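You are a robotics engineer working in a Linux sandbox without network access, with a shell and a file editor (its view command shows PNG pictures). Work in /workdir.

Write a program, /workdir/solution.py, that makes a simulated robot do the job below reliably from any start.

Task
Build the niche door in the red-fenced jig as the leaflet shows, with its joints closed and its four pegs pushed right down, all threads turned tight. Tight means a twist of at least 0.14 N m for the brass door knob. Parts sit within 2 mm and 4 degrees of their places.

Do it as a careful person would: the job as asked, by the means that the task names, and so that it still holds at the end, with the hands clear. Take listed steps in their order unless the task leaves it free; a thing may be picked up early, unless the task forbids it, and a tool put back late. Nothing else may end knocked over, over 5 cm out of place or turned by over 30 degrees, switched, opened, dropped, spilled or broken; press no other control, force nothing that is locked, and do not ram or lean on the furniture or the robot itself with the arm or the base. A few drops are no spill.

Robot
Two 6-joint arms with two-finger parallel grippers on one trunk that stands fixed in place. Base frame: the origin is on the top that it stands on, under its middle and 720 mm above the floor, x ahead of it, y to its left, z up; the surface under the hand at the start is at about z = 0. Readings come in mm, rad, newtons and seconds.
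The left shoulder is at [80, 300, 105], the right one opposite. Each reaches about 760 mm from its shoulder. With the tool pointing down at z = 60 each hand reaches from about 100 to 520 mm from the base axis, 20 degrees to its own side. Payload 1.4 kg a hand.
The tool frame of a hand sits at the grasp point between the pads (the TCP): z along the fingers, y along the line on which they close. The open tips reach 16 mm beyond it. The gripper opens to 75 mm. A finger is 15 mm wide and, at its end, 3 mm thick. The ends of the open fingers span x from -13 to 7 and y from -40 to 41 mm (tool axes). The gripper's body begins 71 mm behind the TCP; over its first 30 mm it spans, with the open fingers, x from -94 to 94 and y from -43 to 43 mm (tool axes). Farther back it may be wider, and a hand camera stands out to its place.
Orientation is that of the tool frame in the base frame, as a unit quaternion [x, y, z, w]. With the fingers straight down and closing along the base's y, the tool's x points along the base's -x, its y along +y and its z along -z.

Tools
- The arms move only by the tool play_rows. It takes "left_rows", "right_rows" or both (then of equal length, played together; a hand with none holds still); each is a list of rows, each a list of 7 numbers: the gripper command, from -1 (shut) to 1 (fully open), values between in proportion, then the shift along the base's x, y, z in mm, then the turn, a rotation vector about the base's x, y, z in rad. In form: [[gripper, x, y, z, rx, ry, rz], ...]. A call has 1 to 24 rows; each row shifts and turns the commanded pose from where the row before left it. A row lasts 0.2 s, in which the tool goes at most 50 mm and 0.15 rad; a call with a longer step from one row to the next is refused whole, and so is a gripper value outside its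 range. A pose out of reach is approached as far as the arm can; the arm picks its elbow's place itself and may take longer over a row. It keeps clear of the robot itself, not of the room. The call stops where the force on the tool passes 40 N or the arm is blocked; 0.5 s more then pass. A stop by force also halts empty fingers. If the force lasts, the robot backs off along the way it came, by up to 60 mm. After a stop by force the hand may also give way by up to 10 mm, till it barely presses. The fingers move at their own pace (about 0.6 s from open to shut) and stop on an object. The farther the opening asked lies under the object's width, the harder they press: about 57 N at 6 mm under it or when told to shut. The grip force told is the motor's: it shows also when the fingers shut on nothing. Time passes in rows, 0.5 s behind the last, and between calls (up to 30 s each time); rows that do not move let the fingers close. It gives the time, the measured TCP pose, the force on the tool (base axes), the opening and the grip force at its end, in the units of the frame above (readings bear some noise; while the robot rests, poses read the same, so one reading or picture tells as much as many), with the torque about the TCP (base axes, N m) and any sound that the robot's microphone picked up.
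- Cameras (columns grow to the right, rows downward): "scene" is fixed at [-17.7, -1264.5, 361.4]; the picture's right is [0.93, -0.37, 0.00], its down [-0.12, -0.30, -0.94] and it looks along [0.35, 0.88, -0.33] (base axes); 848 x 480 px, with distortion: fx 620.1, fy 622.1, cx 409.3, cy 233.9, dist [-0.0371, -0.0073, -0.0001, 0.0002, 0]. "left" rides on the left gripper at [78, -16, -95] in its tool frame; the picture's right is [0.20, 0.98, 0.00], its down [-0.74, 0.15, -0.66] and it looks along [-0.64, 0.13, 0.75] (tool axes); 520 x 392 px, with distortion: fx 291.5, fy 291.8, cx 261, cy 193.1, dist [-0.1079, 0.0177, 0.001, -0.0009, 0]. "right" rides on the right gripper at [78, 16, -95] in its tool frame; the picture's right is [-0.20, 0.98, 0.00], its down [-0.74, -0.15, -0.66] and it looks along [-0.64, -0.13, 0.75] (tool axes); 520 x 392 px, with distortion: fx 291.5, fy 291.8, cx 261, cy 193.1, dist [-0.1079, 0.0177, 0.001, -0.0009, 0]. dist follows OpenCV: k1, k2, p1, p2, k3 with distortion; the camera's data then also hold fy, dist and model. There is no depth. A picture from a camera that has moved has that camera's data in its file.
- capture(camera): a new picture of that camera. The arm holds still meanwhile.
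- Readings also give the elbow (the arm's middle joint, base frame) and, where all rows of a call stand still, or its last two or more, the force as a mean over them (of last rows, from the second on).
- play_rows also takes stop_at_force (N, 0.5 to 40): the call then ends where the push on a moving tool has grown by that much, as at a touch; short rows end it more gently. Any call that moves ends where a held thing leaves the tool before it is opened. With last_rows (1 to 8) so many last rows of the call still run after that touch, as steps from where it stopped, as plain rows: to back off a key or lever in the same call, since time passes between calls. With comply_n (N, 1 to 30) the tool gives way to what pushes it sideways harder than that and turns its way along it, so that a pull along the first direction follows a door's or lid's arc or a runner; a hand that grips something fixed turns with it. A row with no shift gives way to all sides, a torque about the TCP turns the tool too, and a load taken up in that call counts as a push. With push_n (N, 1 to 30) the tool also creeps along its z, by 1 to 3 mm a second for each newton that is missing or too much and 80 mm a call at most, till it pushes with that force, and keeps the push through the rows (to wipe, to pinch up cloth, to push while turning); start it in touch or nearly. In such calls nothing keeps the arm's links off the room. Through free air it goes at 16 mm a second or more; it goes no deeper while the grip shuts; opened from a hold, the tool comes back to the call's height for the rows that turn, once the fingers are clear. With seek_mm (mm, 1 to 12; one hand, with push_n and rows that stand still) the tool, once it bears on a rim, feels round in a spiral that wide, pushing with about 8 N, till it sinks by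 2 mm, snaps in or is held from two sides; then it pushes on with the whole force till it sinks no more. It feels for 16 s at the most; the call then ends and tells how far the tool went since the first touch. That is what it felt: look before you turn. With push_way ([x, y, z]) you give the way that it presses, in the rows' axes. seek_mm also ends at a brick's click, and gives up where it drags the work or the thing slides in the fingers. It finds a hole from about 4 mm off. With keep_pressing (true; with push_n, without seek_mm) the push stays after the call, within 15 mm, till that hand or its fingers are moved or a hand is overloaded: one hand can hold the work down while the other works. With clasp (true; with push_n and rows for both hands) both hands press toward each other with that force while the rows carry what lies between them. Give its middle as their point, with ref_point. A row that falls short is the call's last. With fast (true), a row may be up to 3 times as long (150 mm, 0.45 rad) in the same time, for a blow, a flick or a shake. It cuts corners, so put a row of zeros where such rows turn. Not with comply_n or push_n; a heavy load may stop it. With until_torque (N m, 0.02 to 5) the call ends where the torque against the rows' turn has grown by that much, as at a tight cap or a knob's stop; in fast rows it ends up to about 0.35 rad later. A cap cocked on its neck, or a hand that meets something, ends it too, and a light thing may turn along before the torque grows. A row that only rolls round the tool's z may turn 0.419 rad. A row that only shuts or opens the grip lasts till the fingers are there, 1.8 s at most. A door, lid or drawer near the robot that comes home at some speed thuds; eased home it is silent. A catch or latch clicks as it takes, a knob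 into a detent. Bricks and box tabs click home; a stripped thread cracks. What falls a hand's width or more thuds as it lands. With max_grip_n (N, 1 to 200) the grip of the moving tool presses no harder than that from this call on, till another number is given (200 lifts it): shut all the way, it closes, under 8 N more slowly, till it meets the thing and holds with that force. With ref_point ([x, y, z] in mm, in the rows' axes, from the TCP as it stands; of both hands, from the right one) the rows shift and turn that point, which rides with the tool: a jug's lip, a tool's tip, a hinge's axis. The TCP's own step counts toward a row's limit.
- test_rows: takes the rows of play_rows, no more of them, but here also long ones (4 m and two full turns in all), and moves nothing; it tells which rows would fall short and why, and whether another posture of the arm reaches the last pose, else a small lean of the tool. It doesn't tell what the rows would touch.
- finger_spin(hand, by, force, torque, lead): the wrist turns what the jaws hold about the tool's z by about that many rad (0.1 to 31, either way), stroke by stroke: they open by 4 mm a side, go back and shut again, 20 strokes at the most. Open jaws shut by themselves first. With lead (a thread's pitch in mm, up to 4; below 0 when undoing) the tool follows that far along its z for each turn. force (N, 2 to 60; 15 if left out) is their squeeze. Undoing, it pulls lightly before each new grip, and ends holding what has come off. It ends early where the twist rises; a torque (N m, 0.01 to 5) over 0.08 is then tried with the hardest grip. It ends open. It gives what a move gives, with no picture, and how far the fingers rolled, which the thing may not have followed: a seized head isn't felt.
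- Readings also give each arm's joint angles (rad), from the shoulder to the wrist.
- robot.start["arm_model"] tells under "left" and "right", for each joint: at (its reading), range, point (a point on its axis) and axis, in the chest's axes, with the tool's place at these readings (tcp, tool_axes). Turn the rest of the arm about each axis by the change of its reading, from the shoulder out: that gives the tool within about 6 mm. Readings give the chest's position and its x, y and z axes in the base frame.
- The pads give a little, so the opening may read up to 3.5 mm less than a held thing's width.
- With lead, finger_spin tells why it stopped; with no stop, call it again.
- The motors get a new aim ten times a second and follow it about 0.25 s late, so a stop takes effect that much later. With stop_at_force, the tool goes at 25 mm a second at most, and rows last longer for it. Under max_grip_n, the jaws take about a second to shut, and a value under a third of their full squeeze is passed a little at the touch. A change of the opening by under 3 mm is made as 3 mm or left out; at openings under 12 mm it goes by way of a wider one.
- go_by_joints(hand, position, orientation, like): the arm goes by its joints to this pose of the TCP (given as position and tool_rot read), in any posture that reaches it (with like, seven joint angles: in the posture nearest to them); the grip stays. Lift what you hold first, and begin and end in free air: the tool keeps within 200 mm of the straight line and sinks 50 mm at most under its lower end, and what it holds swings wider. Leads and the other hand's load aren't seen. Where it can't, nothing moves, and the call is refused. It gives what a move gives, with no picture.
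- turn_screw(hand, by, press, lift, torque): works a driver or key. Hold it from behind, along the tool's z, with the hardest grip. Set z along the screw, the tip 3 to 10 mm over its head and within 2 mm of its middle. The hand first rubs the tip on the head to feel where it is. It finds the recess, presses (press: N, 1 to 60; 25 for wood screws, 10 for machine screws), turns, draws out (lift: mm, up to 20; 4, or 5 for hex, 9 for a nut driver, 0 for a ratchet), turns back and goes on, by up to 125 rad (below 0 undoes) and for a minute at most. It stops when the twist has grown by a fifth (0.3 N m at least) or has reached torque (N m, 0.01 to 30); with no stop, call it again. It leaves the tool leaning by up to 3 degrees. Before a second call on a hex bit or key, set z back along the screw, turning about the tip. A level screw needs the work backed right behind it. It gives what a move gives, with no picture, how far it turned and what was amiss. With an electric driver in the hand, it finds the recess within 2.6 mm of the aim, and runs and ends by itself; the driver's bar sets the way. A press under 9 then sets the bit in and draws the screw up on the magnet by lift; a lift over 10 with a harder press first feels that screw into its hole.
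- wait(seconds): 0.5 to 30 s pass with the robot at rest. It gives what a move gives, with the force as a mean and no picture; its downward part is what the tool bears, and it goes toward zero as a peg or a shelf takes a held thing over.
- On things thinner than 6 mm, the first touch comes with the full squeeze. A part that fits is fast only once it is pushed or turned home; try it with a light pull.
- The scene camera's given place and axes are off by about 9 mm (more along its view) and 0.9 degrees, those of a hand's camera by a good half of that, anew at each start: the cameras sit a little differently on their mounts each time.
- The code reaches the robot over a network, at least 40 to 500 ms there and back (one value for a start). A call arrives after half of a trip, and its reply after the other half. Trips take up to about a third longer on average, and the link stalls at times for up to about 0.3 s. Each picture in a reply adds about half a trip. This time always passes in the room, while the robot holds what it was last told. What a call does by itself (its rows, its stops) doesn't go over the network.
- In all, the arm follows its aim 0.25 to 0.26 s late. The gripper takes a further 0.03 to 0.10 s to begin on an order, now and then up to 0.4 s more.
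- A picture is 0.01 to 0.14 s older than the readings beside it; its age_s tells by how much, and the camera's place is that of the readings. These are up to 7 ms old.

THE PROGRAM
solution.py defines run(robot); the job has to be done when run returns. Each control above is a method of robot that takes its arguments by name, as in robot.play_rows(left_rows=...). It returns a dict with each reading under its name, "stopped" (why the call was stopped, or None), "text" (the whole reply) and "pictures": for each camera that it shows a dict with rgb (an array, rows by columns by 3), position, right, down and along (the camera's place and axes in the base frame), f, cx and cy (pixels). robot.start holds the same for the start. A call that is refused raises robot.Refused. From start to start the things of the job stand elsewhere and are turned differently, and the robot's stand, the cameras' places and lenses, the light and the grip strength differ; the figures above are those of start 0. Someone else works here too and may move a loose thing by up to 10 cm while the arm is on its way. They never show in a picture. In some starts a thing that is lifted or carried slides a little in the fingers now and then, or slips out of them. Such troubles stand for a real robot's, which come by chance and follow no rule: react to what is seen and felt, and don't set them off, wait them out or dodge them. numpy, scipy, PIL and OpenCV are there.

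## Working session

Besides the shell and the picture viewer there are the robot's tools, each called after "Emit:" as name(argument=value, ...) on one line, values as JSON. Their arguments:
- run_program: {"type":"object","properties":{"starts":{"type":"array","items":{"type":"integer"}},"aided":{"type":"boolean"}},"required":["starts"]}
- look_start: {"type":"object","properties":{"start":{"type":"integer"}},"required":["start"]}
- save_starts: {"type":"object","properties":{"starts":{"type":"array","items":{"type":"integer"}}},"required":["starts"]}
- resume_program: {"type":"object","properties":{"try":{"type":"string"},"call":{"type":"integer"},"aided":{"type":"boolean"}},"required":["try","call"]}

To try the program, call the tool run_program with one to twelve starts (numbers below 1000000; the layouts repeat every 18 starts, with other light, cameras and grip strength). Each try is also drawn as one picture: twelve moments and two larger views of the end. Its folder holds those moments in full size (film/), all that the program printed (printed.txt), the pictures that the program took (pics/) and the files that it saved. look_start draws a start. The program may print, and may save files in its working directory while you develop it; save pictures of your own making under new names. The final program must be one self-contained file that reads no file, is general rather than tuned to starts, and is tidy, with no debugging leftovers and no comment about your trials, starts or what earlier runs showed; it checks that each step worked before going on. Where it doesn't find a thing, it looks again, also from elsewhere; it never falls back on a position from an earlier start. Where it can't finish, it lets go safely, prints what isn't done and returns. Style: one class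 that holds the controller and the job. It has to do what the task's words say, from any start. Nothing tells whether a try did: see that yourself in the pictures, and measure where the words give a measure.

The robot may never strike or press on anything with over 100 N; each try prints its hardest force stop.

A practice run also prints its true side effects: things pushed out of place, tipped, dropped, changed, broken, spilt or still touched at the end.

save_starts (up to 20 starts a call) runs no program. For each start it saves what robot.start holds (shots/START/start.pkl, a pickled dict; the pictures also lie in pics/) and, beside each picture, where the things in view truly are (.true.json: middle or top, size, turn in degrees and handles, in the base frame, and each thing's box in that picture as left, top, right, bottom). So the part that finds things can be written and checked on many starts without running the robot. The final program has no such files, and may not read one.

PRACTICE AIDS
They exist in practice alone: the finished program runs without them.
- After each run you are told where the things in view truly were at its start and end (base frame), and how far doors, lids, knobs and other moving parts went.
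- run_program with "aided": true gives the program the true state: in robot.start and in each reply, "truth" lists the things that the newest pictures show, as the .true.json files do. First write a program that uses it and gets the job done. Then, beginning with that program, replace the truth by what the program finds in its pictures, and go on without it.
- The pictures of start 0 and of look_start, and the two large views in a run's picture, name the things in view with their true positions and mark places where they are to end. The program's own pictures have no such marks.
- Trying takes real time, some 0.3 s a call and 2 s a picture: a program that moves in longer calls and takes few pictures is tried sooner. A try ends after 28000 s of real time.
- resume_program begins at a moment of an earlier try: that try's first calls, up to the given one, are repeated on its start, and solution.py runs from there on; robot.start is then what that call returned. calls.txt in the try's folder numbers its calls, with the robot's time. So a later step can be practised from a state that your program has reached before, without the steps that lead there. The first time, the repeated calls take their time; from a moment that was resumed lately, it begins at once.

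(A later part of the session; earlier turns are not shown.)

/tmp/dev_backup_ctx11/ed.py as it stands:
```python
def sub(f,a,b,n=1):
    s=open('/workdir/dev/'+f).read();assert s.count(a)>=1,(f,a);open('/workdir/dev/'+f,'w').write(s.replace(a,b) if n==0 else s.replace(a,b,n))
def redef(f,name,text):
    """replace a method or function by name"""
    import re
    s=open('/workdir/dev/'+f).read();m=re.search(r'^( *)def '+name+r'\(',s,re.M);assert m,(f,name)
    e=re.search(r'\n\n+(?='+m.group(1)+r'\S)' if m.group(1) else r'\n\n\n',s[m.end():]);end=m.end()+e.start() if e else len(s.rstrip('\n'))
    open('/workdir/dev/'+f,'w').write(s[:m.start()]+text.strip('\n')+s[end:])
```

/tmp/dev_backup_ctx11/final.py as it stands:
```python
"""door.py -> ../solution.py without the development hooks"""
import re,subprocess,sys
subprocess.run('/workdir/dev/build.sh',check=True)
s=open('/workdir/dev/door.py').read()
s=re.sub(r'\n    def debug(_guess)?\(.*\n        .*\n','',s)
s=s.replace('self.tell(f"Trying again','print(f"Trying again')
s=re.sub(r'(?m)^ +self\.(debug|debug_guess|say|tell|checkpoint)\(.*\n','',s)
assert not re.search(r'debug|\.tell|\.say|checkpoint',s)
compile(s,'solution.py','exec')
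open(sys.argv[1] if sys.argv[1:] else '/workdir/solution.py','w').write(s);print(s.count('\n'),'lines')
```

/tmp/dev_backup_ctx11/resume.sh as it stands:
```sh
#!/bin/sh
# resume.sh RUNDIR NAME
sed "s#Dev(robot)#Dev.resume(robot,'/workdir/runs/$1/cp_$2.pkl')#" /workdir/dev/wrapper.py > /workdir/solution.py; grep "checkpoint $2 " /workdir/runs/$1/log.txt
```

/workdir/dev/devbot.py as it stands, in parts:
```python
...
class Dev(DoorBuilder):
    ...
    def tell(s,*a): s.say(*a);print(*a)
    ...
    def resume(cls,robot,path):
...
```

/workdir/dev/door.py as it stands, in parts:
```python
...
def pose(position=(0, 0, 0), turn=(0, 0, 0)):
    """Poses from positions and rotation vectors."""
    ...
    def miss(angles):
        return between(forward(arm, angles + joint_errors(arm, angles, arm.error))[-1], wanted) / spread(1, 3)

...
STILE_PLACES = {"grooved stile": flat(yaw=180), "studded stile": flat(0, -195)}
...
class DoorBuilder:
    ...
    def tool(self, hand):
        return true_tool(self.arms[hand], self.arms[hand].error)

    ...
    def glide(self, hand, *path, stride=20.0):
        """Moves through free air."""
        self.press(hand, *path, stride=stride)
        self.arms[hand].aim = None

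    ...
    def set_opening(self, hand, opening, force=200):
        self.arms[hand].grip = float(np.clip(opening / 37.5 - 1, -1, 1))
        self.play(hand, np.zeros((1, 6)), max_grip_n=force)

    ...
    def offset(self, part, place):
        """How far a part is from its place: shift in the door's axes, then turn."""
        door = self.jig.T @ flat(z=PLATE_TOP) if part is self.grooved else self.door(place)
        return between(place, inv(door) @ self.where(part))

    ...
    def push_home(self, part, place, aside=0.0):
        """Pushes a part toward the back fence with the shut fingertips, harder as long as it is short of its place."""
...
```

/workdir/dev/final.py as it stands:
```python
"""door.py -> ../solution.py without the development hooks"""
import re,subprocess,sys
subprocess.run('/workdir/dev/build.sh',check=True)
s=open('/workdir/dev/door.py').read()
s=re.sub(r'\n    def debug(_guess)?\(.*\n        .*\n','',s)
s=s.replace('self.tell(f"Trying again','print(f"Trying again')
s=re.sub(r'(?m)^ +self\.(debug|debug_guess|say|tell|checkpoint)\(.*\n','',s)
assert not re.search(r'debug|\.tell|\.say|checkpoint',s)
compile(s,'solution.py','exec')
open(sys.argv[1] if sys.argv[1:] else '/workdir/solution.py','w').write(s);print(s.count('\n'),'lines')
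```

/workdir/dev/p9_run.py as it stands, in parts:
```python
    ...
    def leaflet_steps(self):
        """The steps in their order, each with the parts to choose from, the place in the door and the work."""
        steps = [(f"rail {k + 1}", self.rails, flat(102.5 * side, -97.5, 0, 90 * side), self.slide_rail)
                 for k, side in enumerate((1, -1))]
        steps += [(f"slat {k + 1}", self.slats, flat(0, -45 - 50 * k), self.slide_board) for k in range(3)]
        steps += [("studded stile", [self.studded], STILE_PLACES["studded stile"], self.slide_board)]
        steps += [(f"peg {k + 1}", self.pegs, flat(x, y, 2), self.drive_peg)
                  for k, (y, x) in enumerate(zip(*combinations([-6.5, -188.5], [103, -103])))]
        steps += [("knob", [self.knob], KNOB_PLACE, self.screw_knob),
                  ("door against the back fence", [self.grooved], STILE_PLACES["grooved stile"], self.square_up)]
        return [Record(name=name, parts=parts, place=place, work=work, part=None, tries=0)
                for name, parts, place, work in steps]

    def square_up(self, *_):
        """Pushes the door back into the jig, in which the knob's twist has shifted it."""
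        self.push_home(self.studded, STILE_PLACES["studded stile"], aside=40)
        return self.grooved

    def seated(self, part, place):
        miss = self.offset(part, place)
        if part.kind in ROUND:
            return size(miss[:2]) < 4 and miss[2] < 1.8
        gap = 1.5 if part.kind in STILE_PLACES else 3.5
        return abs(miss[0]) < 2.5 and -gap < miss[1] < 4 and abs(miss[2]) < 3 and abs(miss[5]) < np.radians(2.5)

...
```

```bash
cd /workdir; python dev/final.py /tmp/solution_v043.py; awk 'length>120' /tmp/solution_v043.py; cat > solution.py <<'EOF'
import sys
sys.path.insert(0,'/workdir/dev')
from devbot import *
class Slider(Dev):
    strokes=0
    def turn_knob(s,hand,*a):
        s.strokes+=1
        if s.strokes in(3,7):
            s.tell('forcing the fingers off')
            T=s.tool(hand);s.set_opening(hand,40)
            s.glide(hand,T@pose((19,0,0) if s.strokes==3 else (0,0,11)))
            s.set_opening(hand,0,20)
        return super().turn_knob(hand,*a)
def run(robot):
    b=Slider.resume(robot,'/workdir/runs/036_start49/cp_knob.pkl')
    try: b.run()
    except Exception: b.tell(traceback.format_exc()[-600:])
EOF
```

```text
2010 lines
```

Emit:
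resume_program(try="036_start49", call=587)

```text
start 49: the program ran to its end; ended at 1546 s after 263 calls; force stops 0; side effects: none; picture: runs/043_start49/film.png
truly, at the start (base frame, mm): studded door stile middle [242.0, -95.0, 15.0], turned -103.0 degrees; door rail middle [223.0, -203.0, 10.0], turned 0.0 degrees; door rail middle [366.0, -357.0, 10.0], turned 152.0 degrees; beadboard slat middle [227.0, 346.0, 8.0], turned -87.0 degrees; beadboard slat middle [323.0, 462.0, 8.0], turned -92.0 degrees; beadboard slat middle [303.0, 594.0, 8.0], turned 135.0 degrees; walnut peg middle [558.0, 500.0, 18.0], turned 119.0 degrees; walnut peg middle [503.0, 393.0, 18.0], turned -73.0 degrees; walnut peg middle [467.0, 394.0, 18.0], turned 151.0 degrees; walnut peg middle [479.0, 427.0, 18.0], turned 40.0 degrees; brass door knob middle [409.0, -205.0, 14.0], turned 53.0 degrees; grooved door stile middle [340.0, 233.0, 22.0], turned -90.0 degrees
truly, at the end (base frame, mm): studded door stile middle [341.0, 36.0, 27.0], turned -89.0 degrees; door rail middle [238.0, 133.0, 22.0], turned -89.0 degrees; door rail middle [443.0, 135.0, 22.0], turned 91.0 degrees; beadboard slat middle [341.0, 136.0, 20.0], turned -89.0 degrees; beadboard slat middle [340.0, 186.0, 20.0], turned -89.0 degrees; beadboard slat middle [341.0, 86.0, 20.0], turned -89.0 degrees; walnut peg middle [445.0, 45.0, 32.0], turned 107.0 degrees; walnut peg middle [238.0, 42.0, 32.0], turned -131.0 degrees; walnut peg middle [443.0, 226.0, 32.0], turned 134.0 degrees; walnut peg middle [236.0, 223.0, 32.0], turned 106.0 degrees; brass door knob middle [341.0, 36.0, 45.0], turned 67.0 degrees; grooved door stile middle [339.0, 231.0, 22.0], turned -89.0 degrees
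forcing the fingers off
Trying again: the left arm was stopped: it lost its load.
forcing the fingers off
tight [ 0.1   0.29 -0.01  0.15  0.44  0.57] idle 0.04 strokes 7
The door is built.
```

```bash
cd /workdir; cp /tmp/solution_v043.py solution.py
```

```text
(no output)
```

```bash
cd /workdir; grep -n "tight" runs/043_start49/log.txt; sed -n '/^tight/,$p' runs/043_start49/log.txt | cut -c1-210; grep -h "^grooved stile" runs/0[34]*/log.txt | tail -40
```

```text
260:tight [ 0.1   0.29 -0.01  0.15  0.44  0.57] idle 0.04 strokes 7
tight [ 0.1   0.29 -0.01  0.15  0.44  0.57] idle 0.04 strokes 7
#817 t1423.1 l n1 g-1.00 d[ 1.72 -1.5   4.08 -0.45 -0.25  3.34]  -> [338.9  16.7  60.6] F[ 0.2 -1.6  0.4] w28.8 
#818 t1424.1 l n1 g0.17 d[0. 0. 0. 0. 0. 0.] {'max_grip_n': 200} -> [339.5  17.1  60.5] F[ 0.4 -0.1 -0.6] w43.9 
#819 t1425.3 l n3 g0.17 d[ 0.53  0.51 30.32 -0.16  0.03 -0.09]  -> [339.5  16.8  89.1] F[ 0.3  1.1 -0.7] w43.9 
#820 look l dtool [ 0.22 -0.37  0.17 -0.17 -0.04 -0.06] [('jig', 121, 0.99), ('groo', 58, 0.97), ('stud', 260, 0.98), ('knob', 38, 0.76), ('leaf', 22, 0.95), ('rail', 49, 0.96), ('rail', 100, 0.97), ('slat', 19
#821 t1430.7 l n20 g-0.97 d[-71.02 136.09  91.49   2.62 -28.73 -95.24]  -> [268.4 153.3 183.3] F[ 0.7 -0.1  0.5] w0.0 
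#822 look l dtool [-0.02 -0.72  0.37  0.1  -0.05 -0.06] [('jig', 328, 0.89), ('groo', 131, 1.0), ('stud', 155, 0.99), ('knob', 45, 0.89), ('leaf', 87, 1.0), ('rail', 97, 0.95), ('rail', 42, 1.0), ('slat', 279, 
#823 t1441.3 l n24 g-0.97 d[-32.73 297.45 -35.19   0.9    9.58  74.33]  -> [235.6 451.8 149. ] F[ 0.3 -0.1 -1.3] w0.0 
#824 t1444.3 l n12 g-0.97 d[-128.23   57.69  -14.47   -3.59    2.14   35.65]  -> [108.2 508.3 135. ] F[0.3 0.2 0.3] w0.0 
#825 t1449.8 r n24 g-0.97 d[317.36 207.64   6.15  -4.2  -11.79  90.23]  -> [ 411.7 -302.5  143.3] F[-2.1 -0.8 -1.2] w0.0 
#826 t1454.5 r n21 g-0.97 d[-177.44  438.68   15.77    8.58   -9.92   78.52]  -> [235.2 133.5 157.6] F[-0.4 -0.1  0.9] w0.0 
#827 look r dtool [ 0.79 -0.49  0.29  0.04 -0.1  -0.02] [('jig', 324, 1.0), ('groo', 161, 1.0), ('leaf', 37, 1.0), ('rail', 48, 1.0), ('rail', 55, 0.93), ('slat', 46, 0.98), ('slat', 281, 0.95), ('slat', 271, 1
knob [-0.1 -0.   0.  -0.   0.  69.4]
checkpoint end call 827
#828 t1460.6 r n24 g-0.97 d[ 138.29 -147.49 -105.22  -27.26   27.24  -87.26]  -> [375.1 -11.6  51.7] F[1.9 2.2 0.8] w0.0 
#829 look r dtool [-0.94 -0.07 -0.8   0.05  0.08  0.08] [('jig', 34, 1.0), ('stud', 75, 0.96), ('knob', 32, 0.75), ('leaf', 21, 0.95), ('rail', 63, 0.98), ('slat', 182, 0.97), ('slat', 12, 0.92), ('peg', 17, 0.
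#830 t1462.2 r n3 g-0.97 d[ -0.2   -2.41 -16.44  -0.03   0.04  -0.49]  -> [372.2 -15.8  33.5] F[0.7 0.6 0.6] w0.0 
#831 t1463.0 r n1 g-0.97 d[ 1.88  1.33  1.19  0.25 -0.39 -0.11]  -> [375.5 -14.4  36.1] F[1.7 2.1 0.6] w0.0 
#832 t1464.4 r n4 g-0.97 d[ 0.41 19.29  0.47  1.89 -0.18  0.35]  -> [376.   -2.3  38.9] F[ 2.  -1.3  1.9] w0.0 
  lean [0 0 0] [0.  1.5 0. ] 0.0 [ 1.2  1.2  3.6  0.6  0.1 -0.3]
#833 t1465.6 r n3 g-0.97 d[ 1.59 13.79  2.56  2.93 -0.76  0.07]  -> [377.3   3.4  39.1] F[ 1.6 -3.4  1.3] w0.0 
  lean [0 0 0] [0 4 0] 0.0 [ 2.4  6.9  3.6  1.3 -0.6 -0.4]
#834 t1467.4 r n6 g-0.97 d[ 2.7  32.81  8.87  7.06 -1.6   0.49]  -> [378.9  18.9  39.6] F[-0.3 -5.9 -1.3] w0.0 
  lean [0 0 0] [ 0 10  0] 0.0 [ 3.7 22.3  3.6  4.7 -1.   0. ]
#835 t1470.2 r n11 g-0.97 d[ -5.71 -60.93 -13.02 -11.74   2.82  -0.54]  -> [376.   -6.5  37.2] F[-1.1 -0.9  0.2] w0.0 
  lean [ 0 -6  0] [0 0 0] 0.0 [ 1.5 -3.   2.2  0.4  0.1 -0.1]
#836 t1471.4 r n3 g-0.97 d[ 0.02 -2.89 49.88  0.   -0.01  0.01]  -> [375.2 -11.2  83.3] F[2.4 2.1 0.9] w0.0 
      weak [('peg', 18, 0.22)]
#837 look r dtool [-0.88  0.97 -0.66  0.11  0.01 -0.12] [('jig', 53, 0.94), ('stud', 133, 0.93), ('knob', 34, 0.85), ('leaf', 25, 1.0), ('rail', 45, 0.98), ('slat', 140, 0.99), ('slat', 9, 1.0)]
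pushed to [ 3.1 -1.4  0.  -0.  -0.   1.3]
#838 t1478.2 r n24 g-0.97 d[-33.88  45.47  87.93  28.81 -28.77  86.82]  -> [341.9  32.7 171.9] F[-0.1  0.7 -0.3] w0.0 
      weak [('rail', 105, 0.35), ('peg', 14, 0.21)]
#839 look r dtool [ 0.8  -0.62  0.27  0.02 -0.02 -0.23] [('jig', 225, 0.99), ('groo', 164, 0.99), ('stud', 89, 0.99), ('knob', 31, 0.84), ('leaf', 92, 1.0), ('rail', 78, 0.55), ('slat', 291, 0.98), ('slat', 281
#840 t1491.0 r n7 g-0.97 d[-105.21  -40.14   -6.92   -9.76    0.16    0.59]  -> [238.4  -5.5 167. ] F[0.7 1.8 0.9] w0.0 
      weak [('rail', 63, 0.32), ('peg', 22, 0.4)]
#841 look r dtool [ 0.64 -0.02  0.   -0.04 -0.04 -0.12] [('jig', 238, 0.98), ('groo', 123, 1.0), ('stud', 172, 0.98), ('knob', 39, 0.95), ('leaf', 78, 1.0), ('rail', 67, 0.9), ('slat', 280, 0.94), ('slat', 230,
#842 t1506.2 r n24 g-0.97 d[  80.92 -383.45  -21.25   -5.85    9.07  -95.48]  -> [ 319.  -389.7  146.2] F[ 1.6 -0.7  0.3] w0.0 
#843 t1510.5 r n19 g-0.97 d[-220.04 -127.16  -10.49    2.1     6.05  -74.82]  -> [  99.2 -517.6  135.5] F[ 0.8 -0.7  0.6] w0.0 
#844 t1516.0 l n24 g-0.97 d[ 192.44 -201.42   12.47    3.36   -6.71  -80.33]  -> [298.8 306.4 146.7] F[ 0.6  0.1 -0.3] w0.0 
#845 t1520.2 l n18 g-0.97 d[ -93.59 -209.67   13.94   -4.11   -5.66  -59.29]  -> [206.8  97.9 160.5] F[ 1.  -0.6 -1.7] w0.0 
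      weak [('grooved stile', 50, 0.48)]
#846 look l dtool [-0.14  0.32  0.22  0.03 -0.05 -0.02] [('jig', 172, 0.96), ('stud', 190, 0.9), ('knob', 40, 0.9), ('leaf', 48, 1.0), ('rail', 89, 1.0), ('rail', 86, 0.98), ('slat', 279, 0.99), ('slat', 191, 0
grooved stile [-0.8 -1.1  0.   0.1 -0.   0.8]
#847 t1532.2 l n24 g-0.97 d[ 71.38 286.73 -18.     4.09   7.8   80.09]  -> [276.7 383.8 143.7] F[ 0.6 -0.1  0. ] w0.0 
#848 t1536.5 l n18 g-0.97 d[-170.7   122.85   -8.76   -3.27    4.28   59.27]  -> [106.7 505.6 133.7] F[0.4 2.3 0.5] w0.0 
#849 t1541.9 r n24 g-0.97 d[211.7  215.69  48.66 -10.33 -15.84  82.46]  -> [ 309.2 -302.5  183.8] F[-1.1 -0.7 -0.1] w0.0 
#850 t1545.9 r n17 g-0.97 d[-100.31  214.95   38.72    7.51  -12.8    57.31]  -> [209.  -86.9 222.1] F[0.5 0.1 0.2] w0.0 
grooved stile [-0.3  0.6 -0.   0.2  0.   0. ]
grooved stile [-0.2  0.5  0.2 -0.1  0.  -0.1]
grooved stile [-0.2  0.9 -0.   0.1 -0.  -0. ]
grooved stile [-1.1  0.5  0.2 -0.   0.   0. ]
grooved stile [-0.5  0.5  0.   0.2 -0.  -0. ]
grooved stile [-0.5  0.3  0.   0.3 -0.   0.1]
grooved stile [-0.7  0.5  0.1  0.   0.   0. ]
grooved stile [0.2 0.5 0.1 0.2 0.  0.1]
grooved stile [-1.   0.3 -0.   0.1 -0.   0.1]
grooved stile [ 0.1  0.7 -0.   0.2 -0.   0. ]
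grooved stile [-0.8  0.5  0.1  0.2 -0.   0.1]
grooved stile [-0.7  0.6  0.1 -0.   0.  -0. ]
grooved stile [-1.3  0.7  0.1  0.2  0.  -0. ]
grooved stile [-0.5  0.6  0.1  0.1 -0.   0. ]
grooved stile [-0.1  0.4  0.1 -0.  -0.   0. ]
grooved stile [-0.1  0.7 -0.   0.3 -0.  -0. ]
grooved stile [-1.   0.5 -0.   0.1 -0.  -0. ]
grooved stile [-0.6  0.5  0.1  0.   0.  -0. ]
grooved stile [ 0.3  0.6  0.1  0.  -0.   0. ]
grooved stile [-0.3  0.7  0.1  0.  -0.   0. ]
grooved stile [-0.4  0.6  0.2 -0.1  0.  -0. ]
grooved stile [-1.1  0.9  0.1  0.   0.  -0. ]
grooved stile [-0.6  0.5  0.1  0.3 -0.   0.1]
grooved stile [-0.7  0.6  0.   0.2 -0.  -0. ]
grooved stile [-0.8 -1.1  0.   0.1 -0.   0.8]
```

```bash
cd /workdir/dev; cat > /tmp/e.py <<'EOF'
from ed import *
redef('p9_run.py','square_up','''    def square_up(self, _, place):
        """Pushes the door back into the jig, in which the knob's twist has shifted it, on the side that stands off."""
        skew = np.degrees(self.offset(self.grooved, place)[5])
        self.push_home(self.studded, STILE_PLACES["studded stile"], aside=-40 if skew > 0.3 else 40)
        return self.grooved
''')
sub('p9_run.py','''        gap = 1.5 if part.kind in STILE_PLACES else 3.5
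''','''        gap = 1.5 - 125 * abs(miss[5]) if part is self.grooved else 1.5 if part is self.studded else 3.5
''')
EOF
PYTHONPATH=. python /tmp/e.py; sed -n 15,34p p9_run.py; cd ..; python dev/final.py /tmp/solution_v044.py; awk 'length>120' /tmp/solution_v044.py; dev/resume.sh 043_start49 end; sed -n 825,829p runs/043_start49/calls.txt
```

```text
                for name, parts, place, work in steps]

    def square_up(self, _, place):
        """Pushes the door back into the jig, in which the knob's twist has shifted it, on the side that stands off."""
        skew = np.degrees(self.offset(self.grooved, place)[5])
        self.push_home(self.studded, STILE_PLACES["studded stile"], aside=-40 if skew > 0.3 else 40)
        return self.grooved

    def seated(self, part, place):
        miss = self.offset(part, place)
        if part.kind in ROUND:
            return size(miss[:2]) < 4 and miss[2] < 1.8
        gap = 1.5 - 125 * abs(miss[5]) if part is self.grooved else 1.5 if part is self.studded else 3.5
        return abs(miss[0]) < 2.5 and -gap < miss[1] < 4 and abs(miss[2]) < 3 and abs(miss[5]) < np.radians(2.5)

    def come_apart(self, step):
        """Whether a finished step has to be done again. A slat that is short is pushed home by the next board."""
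        gap = -self.offset(step.part, step.place)[1]
        if step.part.kind == "rail" and not self.studded.fitted and gap > 4:
            return True
2011 lines
checkpoint end call 827
825 1449.8 s play_rows
826 1454.5 s play_rows
827 1454.6 s capture
828 1460.6 s play_rows
829 1460.7 s capture
```

Emit:
resume_program(try="043_start49", call=827)

```text
start 49: the program ran to its end; ended at 1641 s after 51 calls; force stops 0; side effects: none; picture: runs/044_start49/film.png
truly, at the start (base frame, mm): studded door stile middle [242.0, -95.0, 15.0], turned -103.0 degrees; door rail middle [223.0, -203.0, 10.0], turned 0.0 degrees; door rail middle [366.0, -357.0, 10.0], turned 152.0 degrees; beadboard slat middle [227.0, 346.0, 8.0], turned -87.0 degrees; beadboard slat middle [323.0, 462.0, 8.0], turned -92.0 degrees; beadboard slat middle [303.0, 594.0, 8.0], turned 135.0 degrees; walnut peg middle [558.0, 500.0, 18.0], turned 119.0 degrees; walnut peg middle [503.0, 393.0, 18.0], turned -73.0 degrees; walnut peg middle [467.0, 394.0, 18.0], turned 151.0 degrees; walnut peg middle [479.0, 427.0, 18.0], turned 40.0 degrees; brass door knob middle [409.0, -205.0, 14.0], turned 53.0 degrees; grooved door stile middle [340.0, 233.0, 22.0], turned -90.0 degrees
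truly, at the end (base frame, mm): studded door stile middle [341.0, 38.0, 27.0], turned -90.0 degrees; door rail middle [238.0, 135.0, 22.0], turned -90.0 degrees; door rail middle [443.0, 135.0, 22.0], turned 90.0 degrees; beadboard slat middle [340.0, 138.0, 20.0], turned -90.0 degrees; beadboard slat middle [340.0, 187.0, 20.0], turned -90.0 degrees; beadboard slat middle [341.0, 88.0, 20.0], turned -90.0 degrees; walnut peg middle [444.0, 45.0, 32.0], turned 106.0 degrees; walnut peg middle [237.0, 45.0, 32.0], turned -132.0 degrees; walnut peg middle [443.0, 226.0, 32.0], turned 134.0 degrees; walnut peg middle [236.0, 226.0, 32.0], turned 106.0 degrees; brass door knob middle [341.0, 38.0, 45.0], turned 66.0 degrees; grooved door stile middle [339.0, 233.0, 22.0], turned -90.0 degrees
grooved stile [-0.8 -1.2  0.   0.1 -0.   0.7]
The door is built.
```

```bash
cd /workdir; cp /tmp/solution_v044.py solution.py; grep -h "^grooved stile\|^pushed to" runs/044_start49/log.txt
```

```text
pushed to [ 3.  -1.4  0.  -0.  -0.   1.3]
grooved stile [-0.8 -1.2  0.   0.1 -0.   0.7]
pushed to [ 0.6  0.4  0.   0.   0.  -0.2]
grooved stile [-0.6  0.5  0.   0.1 -0.   0.1]
```

```bash
cd /workdir; cmp solution.py /tmp/solution_v044.py && echo same; grep -n -i "trial\|debug\|starts\|devbot\|open(" solution.py | head; python -c "import solution; print('ok')"; ls runs | tail -3
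```

```text
same
ok
042_start67
043_start49
044_start49
```

Emit:
run_program(starts=[69,70,72,73,74,75,76,77,78,79])

```text
start 69: the program ran to its end; ended at 1586 s after 847 calls; force stops 0; side effects: none; picture: runs/045_start69/film.png
truly, at the start (base frame, mm): studded door stile middle [308.0, -86.0, 15.0], turned -87.0 degrees; door rail middle [200.0, -181.0, 10.0], turned -2.0 degrees; door rail middle [327.0, -341.0, 10.0], turned 85.0 degrees; beadboard slat middle [226.0, 342.0, 8.0], turned -104.0 degrees; beadboard slat middle [295.0, 440.0, 8.0], turned -89.0 degrees; beadboard slat middle [371.0, 599.0, 8.0], turned -32.0 degrees; walnut peg middle [498.0, 548.0, 18.0], turned -107.0 degrees; walnut peg middle [548.0, 356.0, 18.0], turned -5.0 degrees; walnut peg middle [344.0, 305.0, 18.0], turned -89.0 degrees; walnut peg middle [374.0, 324.0, 18.0], turned -58.0 degrees; brass door knob middle [479.0, -221.0, 14.0], turned 19.0 degrees; grooved door stile middle [340.0, 233.0, 22.0], turned -90.0 degrees; leaflet middle [624.0, 53.0, 133.0], turned -101.0 degrees
truly, at the end (base frame, mm): studded door stile middle [340.0, 38.0, 27.0], turned -90.0 degrees; door rail middle [238.0, 136.0, 22.0], turned -90.0 degrees; door rail middle [443.0, 136.0, 22.0], turned 90.0 degrees; beadboard slat middle [340.0, 88.0, 20.0], turned -90.0 degrees; beadboard slat middle [340.0, 188.0, 20.0], turned -90.0 degrees; beadboard slat middle [340.0, 138.0, 20.0], turned -90.0 degrees; walnut peg middle [237.0, 45.0, 32.0], turned -107.0 degrees; walnut peg middle [444.0, 45.0, 32.0], turned 15.0 degrees; walnut peg middle [444.0, 226.0, 32.0], turned 26.0 degrees; walnut peg middle [237.0, 227.0, 32.0], turned -155.0 degrees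; brass door knob middle [340.0, 38.0, 45.0], turned 13.0 degrees; grooved door stile middle [340.0, 233.0, 22.0], turned -90.0 degrees
Trying again: the right arm was stopped: stopped in row 1 (right hand): the held thing left the tool; the commanded pose is now the measured one.
Trying again: the right arm was stopped: stopped in row 8 (right hand): the held thing left the tool; the commanded pose is now the measured one.
The door is built.

start 70: the program ran to its end; ended at 1721 s after 907 calls; force stops 0; side effects: none; picture: runs/045_start70/film.png
truly, at the start (base frame, mm): studded door stile middle [543.0, -224.0, 15.0], turned 161.0 degrees; door rail middle [360.0, -397.0, 10.0], turned 177.0 degrees; door rail middle [358.0, -152.0, 10.0], turned 10.0 degrees; beadboard slat middle [300.0, 346.0, 8.0], turned -83.0 degrees; beadboard slat middle [508.0, 497.0, 8.0], turned 173.0 degrees; beadboard slat middle [272.0, 492.0, 8.0], turned -167.0 degrees; walnut peg middle [440.0, 475.0, 24.0], turned -90.0 degrees; walnut peg middle [387.0, 427.0, 18.0], turned 7.0 degrees; walnut peg middle [411.0, 400.0, 18.0], turned 26.0 degrees; walnut peg middle [499.0, 303.0, 18.0], turned 44.0 degrees; brass door knob middle [517.0, 25.0, 14.0], turned -15.0 degrees; grooved door stile middle [340.0, 233.0, 22.0], turned -90.0 degrees
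truly, at the end (base frame, mm): studded door stile middle [341.0, 38.0, 27.0], turned -90.0 degrees; door rail middle [238.0, 136.0, 22.0], turned -90.0 degrees; door rail middle [443.0, 136.0, 22.0], turned 90.0 degrees; beadboard slat middle [340.0, 188.0, 20.0], turned -90.0 degrees; beadboard slat middle [341.0, 88.0, 20.0], turned -90.0 degrees; beadboard slat middle [341.0, 138.0, 20.0], turned -90.0 degrees; walnut peg middle [237.0, 45.0, 32.0], turned 38.0 degrees; walnut peg middle [444.0, 226.0, 32.0], turned -41.0 degrees; walnut peg middle [237.0, 227.0, 32.0], turned 95.0 degrees; walnut peg middle [444.0, 45.0, 32.0], turned 16.0 degrees; brass door knob middle [341.0, 38.0, 45.0], turned -15.0 degrees; grooved door stile middle [340.0, 233.0, 22.0], turned -90.0 degrees
Trying again: the left arm was stopped: stopped in row 4 (left hand): the held thing left the tool; the commanded pose is now the measured one.
The door is built.

start 72: the program ran to its end; ended at 1362 s after 777 calls; force stops 0; side effects: none; picture: runs/045_start72/film.png
truly, at the start (base frame, mm): studded door stile middle [337.0, -512.0, 15.0], turned -79.0 degrees; door rail middle [310.0, -600.0, 10.0], turned -2.0 degrees; door rail middle [280.0, -754.0, 10.0], turned -103.0 degrees; beadboard slat middle [243.0, -61.0, 8.0], turned -82.0 degrees; beadboard slat middle [284.0, 61.0, 8.0], turned -94.0 degrees; beadboard slat middle [192.0, 174.0, 8.0], turned 88.0 degrees; walnut peg middle [522.0, 174.0, 18.0], turned -54.0 degrees; walnut peg middle [383.0, -108.0, 18.0], turned -110.0 degrees; walnut peg middle [508.0, 61.0, 18.0], turned -119.0 degrees; walnut peg middle [516.0, -39.0, 18.0], turned 147.0 degrees; brass door knob middle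 [555.0, -568.0, 14.0], turned -93.0 degrees; grooved door stile middle [340.0, -167.0, 22.0], turned -90.0 degrees; leaflet middle [630.0, -311.0, 133.0], turned -94.0 degrees
truly, at the end (base frame, mm): studded door stile middle [339.0, -362.0, 27.0], turned -90.0 degrees; door rail middle [442.0, -264.0, 22.0], turned 90.0 degrees; door rail middle [237.0, -264.0, 22.0], turned -90.0 degrees; beadboard slat middle [339.0, -212.0, 20.0], turned -90.0 degrees; beadboard slat middle [339.0, -262.0, 20.0], turned -90.0 degrees; beadboard slat middle [339.0, -311.0, 20.0], turned -90.0 degrees; walnut peg middle [236.0, -174.0, 32.0], turned -121.0 degrees; walnut peg middle [443.0, -174.0, 32.0], turned 23.0 degrees; walnut peg middle [443.0, -355.0, 32.0], turned 105.0 degrees; brass door knob middle [339.0, -362.0, 45.0], turned 24.0 degrees; grooved door stile middle [339.0, -167.0, 22.0], turned -90.0 degrees
The door is built.

start 73: the program ran to its end; ended at 1200 s after 738 calls; force stops 0; side effects: none; picture: runs/045_start73/film.png
truly, at the start (base frame, mm): studded door stile middle [228.0, -526.0, 15.0], turned -88.0 degrees; door rail middle [238.0, -805.0, 10.0], turned 177.0 degrees; door rail middle [341.0, -691.0, 10.0], turned -25.0 degrees; beadboard slat middle [203.0, -74.0, 8.0], turned 89.0 degrees; beadboard slat middle [206.0, 8.0, 8.0], turned -83.0 degrees; beadboard slat middle [329.0, 160.0, 8.0], turned 6.0 degrees; walnut peg middle [502.0, 151.0, 18.0], turned -124.0 degrees; walnut peg middle [543.0, 18.0, 18.0], turned -115.0 degrees; walnut peg middle [495.0, -24.0, 18.0], turned -19.0 degrees; walnut peg middle [384.0, -14.0, 18.0], turned -79.0 degrees; brass door knob middle [457.0, -536.0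, 14.0], turned 179.0 degrees; grooved door stile middle [340.0, -167.0, 22.0], turned -90.0 degrees; leaflet middle [617.0, -303.0, 133.0], turned -86.0 degrees
truly, at the end (base frame, mm): studded door stile middle [340.0, -362.0, 27.0], turned -90.0 degrees; door rail middle [237.0, -264.0, 22.0], turned -90.0 degrees; door rail middle [442.0, -264.0, 22.0], turned 90.0 degrees; beadboard slat middle [340.0, -311.0, 20.0], turned -90.0 degrees; beadboard slat middle [340.0, -212.0, 20.0], turned -90.0 degrees; walnut peg middle [443.0, -355.0, 32.0], turned -166.0 degrees; walnut peg middle [237.0, -173.0, 32.0], turned -20.0 degrees; brass door knob middle [340.0, -362.0, 45.0], turned 46.0 degrees; grooved door stile middle [340.0, -167.0, 22.0], turned -90.0 degrees
Trying again: the right arm was stopped: stopped in row 14 (right hand): the held thing left the tool; the commanded pose is now the measured one.
The door is built.

start 74: the program ran to its end; ended at 1555 s after 788 calls; force stops 0; side effects: none; picture: runs/045_start74/film.png
truly, at the start (base frame, mm): studded door stile middle [240.0, -141.0, 15.0], turned -86.0 degrees; door rail middle [344.0, -229.0, 10.0], turned 6.0 degrees; door rail middle [343.0, -370.0, 10.0], turned 30.0 degrees; beadboard slat middle [311.0, 326.0, 8.0], turned -82.0 degrees; beadboard slat middle [191.0, 435.0, 8.0], turned -105.0 degrees; beadboard slat middle [241.0, 635.0, 8.0], turned 47.0 degrees; walnut peg middle [489.0, 517.0, 18.0], turned -22.0 degrees; walnut peg middle [470.0, 443.0, 18.0], turned 76.0 degrees; walnut peg middle [579.0, 314.0, 18.0], turned 32.0 degrees; walnut peg middle [515.0, 317.0, 18.0], turned 107.0 degrees; brass door knob middle [516.0, -228.0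, 14.0], turned -48.0 degrees; grooved door stile middle [340.0, 233.0, 22.0], turned -90.0 degrees; leaflet middle [621.0, 66.0, 133.0], turned -102.0 degrees
truly, at the end (base frame, mm): studded door stile middle [339.0, 38.0, 27.0], turned -90.0 degrees; door rail middle [237.0, 136.0, 22.0], turned -90.0 degrees; door rail middle [441.0, 136.0, 22.0], turned 90.0 degrees; beadboard slat middle [339.0, 88.0, 20.0], turned -90.0 degrees; beadboard slat middle [339.0, 138.0, 20.0], turned -90.0 degrees; beadboard slat middle [339.0, 188.0, 20.0], turned -90.0 degrees; walnut peg middle [443.0, 45.0, 32.0], turned -15.0 degrees; walnut peg middle [443.0, 226.0, 32.0], turned 45.0 degrees; walnut peg middle [236.0, 45.0, 32.0], turned 13.0 degrees; walnut peg middle [236.0, 227.0, 32.0], turned 19.0 degrees; brass door knob middle [339.0, 38.0, 45.0], turned -39.0 degrees; grooved door stile middle [339.0, 233.0, 22.0], turned -90.0 degrees
Trying again: the studded stile does not show in the fingers.
The door is built.

start 75: the program ran to its end; ended at 1793 s after 908 calls; force stops 0; side effects: none; picture: runs/045_start75/film.png
truly, at the start (base frame, mm): studded door stile middle [276.0, -418.0, 15.0], turned -93.0 degrees; door rail middle [354.0, -502.0, 10.0], turned -2.0 degrees; door rail middle [224.0, -613.0, 10.0], turned -4.0 degrees; beadboard slat middle [237.0, 65.0, 8.0], turned -95.0 degrees; beadboard slat middle [212.0, 207.0, 8.0], turned 137.0 degrees; beadboard slat middle [436.0, 256.0, 8.0], turned 103.0 degrees; walnut peg middle [465.0, 179.0, 18.0], turned 77.0 degrees; walnut peg middle [379.0, 152.0, 18.0], turned -87.0 degrees; walnut peg middle [411.0, 107.0, 18.0], turned -24.0 degrees; walnut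 peg middle [512.0, 51.0, 18.0], turned 135.0 degrees; brass door knob middle [407.0, -649.0, 14.0], turned -68.0 degrees; grooved door stile middle [340.0, -67.0, 22.0], turned -90.0 degrees
truly, at the end (base frame, mm): studded door stile middle [339.0, -262.0, 27.0], turned -90.0 degrees; door rail middle [237.0, -164.0, 22.0], turned -90.0 degrees; door rail middle [442.0, -164.0, 22.0], turned 90.0 degrees; beadboard slat middle [339.0, -112.0, 20.0], turned -90.0 degrees; beadboard slat middle [339.0, -162.0, 20.0], turned -90.0 degrees; beadboard slat middle [339.0, -211.0, 20.0], turned -90.0 degrees; walnut peg middle [236.0, -255.0, 32.0], turned -9.0 degrees; walnut peg middle [443.0, -255.0, 32.0], turned 105.0 degrees; brass door knob middle [339.0, -262.0, 45.0], turned -34.0 degrees; grooved door stile middle [339.0, -67.0, 22.0], turned -90.0 degrees
The door is built.

start 76: the program ran to its end; ended at 1654 s after 767 calls; force stops 0; side effects: none; picture: runs/045_start76/film.png
truly, at the start (base frame, mm): studded door stile middle [306.0, -113.0, 15.0], turned -94.0 degrees; door rail middle [290.0, -199.0, 10.0], turned -1.0 degrees; door rail middle [271.0, -377.0, 10.0], turned -44.0 degrees; beadboard slat middle [262.0, 339.0, 8.0], turned -102.0 degrees; beadboard slat middle [272.0, 437.0, 8.0], turned -90.0 degrees; beadboard slat middle [171.0, 584.0, 8.0], turned -39.0 degrees; walnut peg middle [393.0, 553.0, 18.0], turned -126.0 degrees; walnut peg middle [586.0, 384.0, 18.0], turned 30.0 degrees; walnut peg middle [484.0, 303.0, 18.0], turned -44.0 degrees; walnut peg middle [400.0, 414.0, 18.0], turned -87.0 degrees; brass door knob middle [597.0, -220.0, 14.0], turned 16.0 degrees; grooved door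 stile middle [340.0, 233.0, 22.0], turned -90.0 degrees
truly, at the end (base frame, mm): studded door stile middle [340.0, 38.0, 27.0], turned -90.0 degrees; door rail middle [442.0, 136.0, 22.0], turned 90.0 degrees; door rail middle [237.0, 136.0, 22.0], turned -90.0 degrees; beadboard slat middle [340.0, 88.0, 20.0], turned -90.0 degrees; beadboard slat middle [340.0, 138.0, 20.0], turned -90.0 degrees; beadboard slat middle [340.0, 188.0, 20.0], turned -90.0 degrees; walnut peg middle [236.0, 227.0, 32.0], turned 74.0 degrees; walnut peg middle [236.0, 45.0, 32.0], turned 64.0 degrees; walnut peg middle [443.0, 45.0, 32.0], turned -74.0 degrees; walnut peg middle [443.0, 226.0, 32.0], turned 75.0 degrees; brass door knob middle [340.0, 38.0, 45.0], turned 28.0 degrees; grooved door stile middle [339.0, 233.0, 22.0], turned -90.0 degrees
The door is built.

start 77: the program ran to its end; ended at 1526 s after 808 calls; force stops 0; side effects: none; picture: runs/045_start77/film.png
truly, at the start (base frame, mm): studded door stile middle [296.0, -95.0, 15.0], turned -91.0 degrees; door rail middle [287.0, -178.0, 10.0], turned -8.0 degrees; door rail middle [393.0, -263.0, 10.0], turned 0.0 degrees; beadboard slat middle [333.0, 365.0, 8.0], turned -79.0 degrees; beadboard slat middle [147.0, 488.0, 8.0], turned -32.0 degrees; beadboard slat middle [412.0, 564.0, 8.0], turned 68.0 degrees; walnut peg middle [281.0, 432.0, 18.0], turned 106.0 degrees; walnut peg middle [492.0, 297.0, 18.0], turned 55.0 degrees; walnut peg middle [592.0, 327.0, 18.0], turned -59.0 degrees; walnut peg middle [500.0, 360.0, 18.0], turned 80.0 degrees; brass door knob middle [269.0, -359.0, 14.0], turned 128.0 degrees; grooved door stile middle [340.0, 233.0, 22.0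], turned -90.0 degrees; leaflet middle [610.0, 16.0, 133.0], turned -88.0 degrees
truly, at the end (base frame, mm): studded door stile middle [340.0, 38.0, 27.0], turned -90.0 degrees; door rail middle [237.0, 136.0, 22.0], turned -90.0 degrees; door rail middle [442.0, 136.0, 22.0], turned 90.0 degrees; beadboard slat middle [340.0, 138.0, 20.0], turned -90.0 degrees; beadboard slat middle [340.0, 188.0, 20.0], turned -90.0 degrees; beadboard slat middle [340.0, 89.0, 20.0], turned -90.0 degrees; walnut peg middle [443.0, 226.0, 32.0], turned -15.0 degrees; walnut peg middle [236.0, 227.0, 32.0], turned -75.0 degrees; walnut peg middle [236.0, 45.0, 32.0], turned -59.0 degrees; walnut peg middle [443.0, 45.0, 32.0], turned 46.0 degrees; brass door knob middle [340.0, 38.0, 45.0], turned -95.0 degrees; grooved door stile middle [339.0, 233.0, 22.0], turned -90.0 degrees; leaflet middle [610.0, 16.0, 133.0], turned -88.0 degrees
The door is built.

start 78: the program ran to its end; ended at 1342 s after 797 calls; force stops 0; side effects: none; picture: runs/045_start78/film.png
truly, at the start (base frame, mm): studded door stile middle [450.0, -155.0, 15.0], turned -89.0 degrees; door rail middle [237.0, -245.0, 10.0], turned 2.0 degrees; door rail middle [322.0, -412.0, 10.0], turned 111.0 degrees; beadboard slat middle [439.0, 553.0, 8.0], turned -165.0 degrees; beadboard slat middle [279.0, 308.0, 8.0], turned -112.0 degrees; beadboard slat middle [255.0, 529.0, 8.0], turned 20.0 degrees; walnut peg middle [489.0, 349.0, 18.0], turned -150.0 degrees; walnut peg middle [492.0, 391.0, 18.0], turned 131.0 degrees; walnut peg middle [440.0, 345.0, 24.0], turned -90.0 degrees; walnut peg middle [395.0, 243.0, 18.0], turned -17.0 degrees; brass door knob middle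 [385.0, -240.0, 14.0], turned -127.0 degrees; grooved door stile middle [340.0, 183.0, 22.0], turned -90.0 degrees; leaflet middle [630.0, 184.0, 133.0], turned -94.0 degrees
truly, at the end (base frame, mm): studded door stile middle [339.0, -12.0, 27.0], turned -90.0 degrees; door rail middle [237.0, 86.0, 22.0], turned -90.0 degrees; door rail middle [442.0, 86.0, 22.0], turned 90.0 degrees; beadboard slat middle [340.0, 38.0, 20.0], turned -90.0 degrees; beadboard slat middle [340.0, 88.0, 20.0], turned -90.0 degrees; beadboard slat middle [340.0, 138.0, 20.0], turned -90.0 degrees; walnut peg middle [443.0, -5.0, 32.0], turned 165.0 degrees; walnut peg middle [236.0, -5.0, 32.0], turned -154.0 degrees; walnut peg middle [236.0, 177.0, 32.0], turned 131.0 degrees; walnut peg middle [443.0, 176.0, 32.0], turned 45.0 degrees; brass door knob middle [339.0, -12.0, 45.0], turned 9.0 degrees; grooved door stile middle [340.0, 183.0, 22.0], turned -90.0 degrees
Trying again: the left arm was stopped: out of reach.
Trying again: the left arm was stopped: stopped in row 15 (left hand): the held thing left the tool; the commanded pose is now the measured one.
The door is built.

start 79: the program ran to its end; ended at 1542 s after 819 calls; force stops 0; side effects: none; picture: runs/045_start79/film.png
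truly, at the start (base frame, mm): studded door stile middle [392.0, -106.0, 15.0], turned -89.0 degrees; door rail middle [341.0, -182.0, 10.0], turned -7.0 degrees; door rail middle [322.0, -394.0, 10.0], turned 81.0 degrees; beadboard slat middle [284.0, 334.0, 8.0], turned -87.0 degrees; beadboard slat middle [228.0, 438.0, 8.0], turned -75.0 degrees; beadboard slat middle [127.0, 574.0, 8.0], turned 78.0 degrees; walnut peg middle [464.0, 454.0, 18.0], turned -101.0 degrees; walnut peg middle [587.0, 360.0, 18.0], turned -64.0 degrees; walnut peg middle [511.0, 298.0, 18.0], turned 66.0 degrees; walnut peg middle [472.0, 361.0, 18.0], turned -79.0 degrees; brass door knob middle [524.0, -327.0, 14.0], turned 21.0 degrees; grooved door stile middle [340.0, 233.0, 22.0], turned -90.0 degrees
truly, at the end (base frame, mm): studded door stile middle [340.0, 38.0, 27.0], turned -90.0 degrees; door rail middle [443.0, 136.0, 22.0], turned 90.0 degrees; door rail middle [238.0, 136.0, 22.0], turned -90.0 degrees; beadboard slat middle [340.0, 88.0, 20.0], turned -90.0 degrees; beadboard slat middle [340.0, 138.0, 20.0], turned -90.0 degrees; beadboard slat middle [340.0, 188.0, 20.0], turned -90.0 degrees; walnut peg middle [237.0, 226.0, 32.0], turned -29.0 degrees; walnut peg middle [237.0, 45.0, 32.0], turned -76.0 degrees; walnut peg middle [444.0, 45.0, 32.0], turned 16.0 degrees; walnut peg middle [444.0, 226.0, 32.0], turned -76.0 degrees; brass door knob middle [340.0, 38.0, 45.0], turned 123.0 degrees; grooved door stile middle [340.0, 233.0, 22.0], turned -90.0 degrees
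The door is built.
```

```bash
cd /workdir; cmp solution.py runs/045_start79/solution.py && echo same; python - <<'EOF'
import glob,cv2,numpy as np,os
rows=[]
for s in (72,73,75):
    fs=sorted([f for f in glob.glob(f'/workdir/runs/045_start{s}/pics/*.png') if 'scene' not in f],key=lambda f:int(os.path.basename(f).split('_')[0]))[-5:]
    ims=[]
    for f in fs[1:]:
        im=cv2.imread(f);cv2.putText(im,f'{s} '+os.path.basename(f)[:-4],(5,385),0,.7,(0,255,255),2);ims.append(im)
    rows.append(np.hstack(ims))
cv2.imwrite('out/a.png',np.vstack(rows))
ims=[]
for s in (72,73,75):
    fs=sorted(glob.glob(f'/workdir/runs/045_start{s}/film/*.png'))
    ims.append(np.hstack([cv2.imread(f) for f in fs[-2:]]))
cv2.imwrite('out/b.png',np.vstack(ims))
EOF
```

```text
same
```

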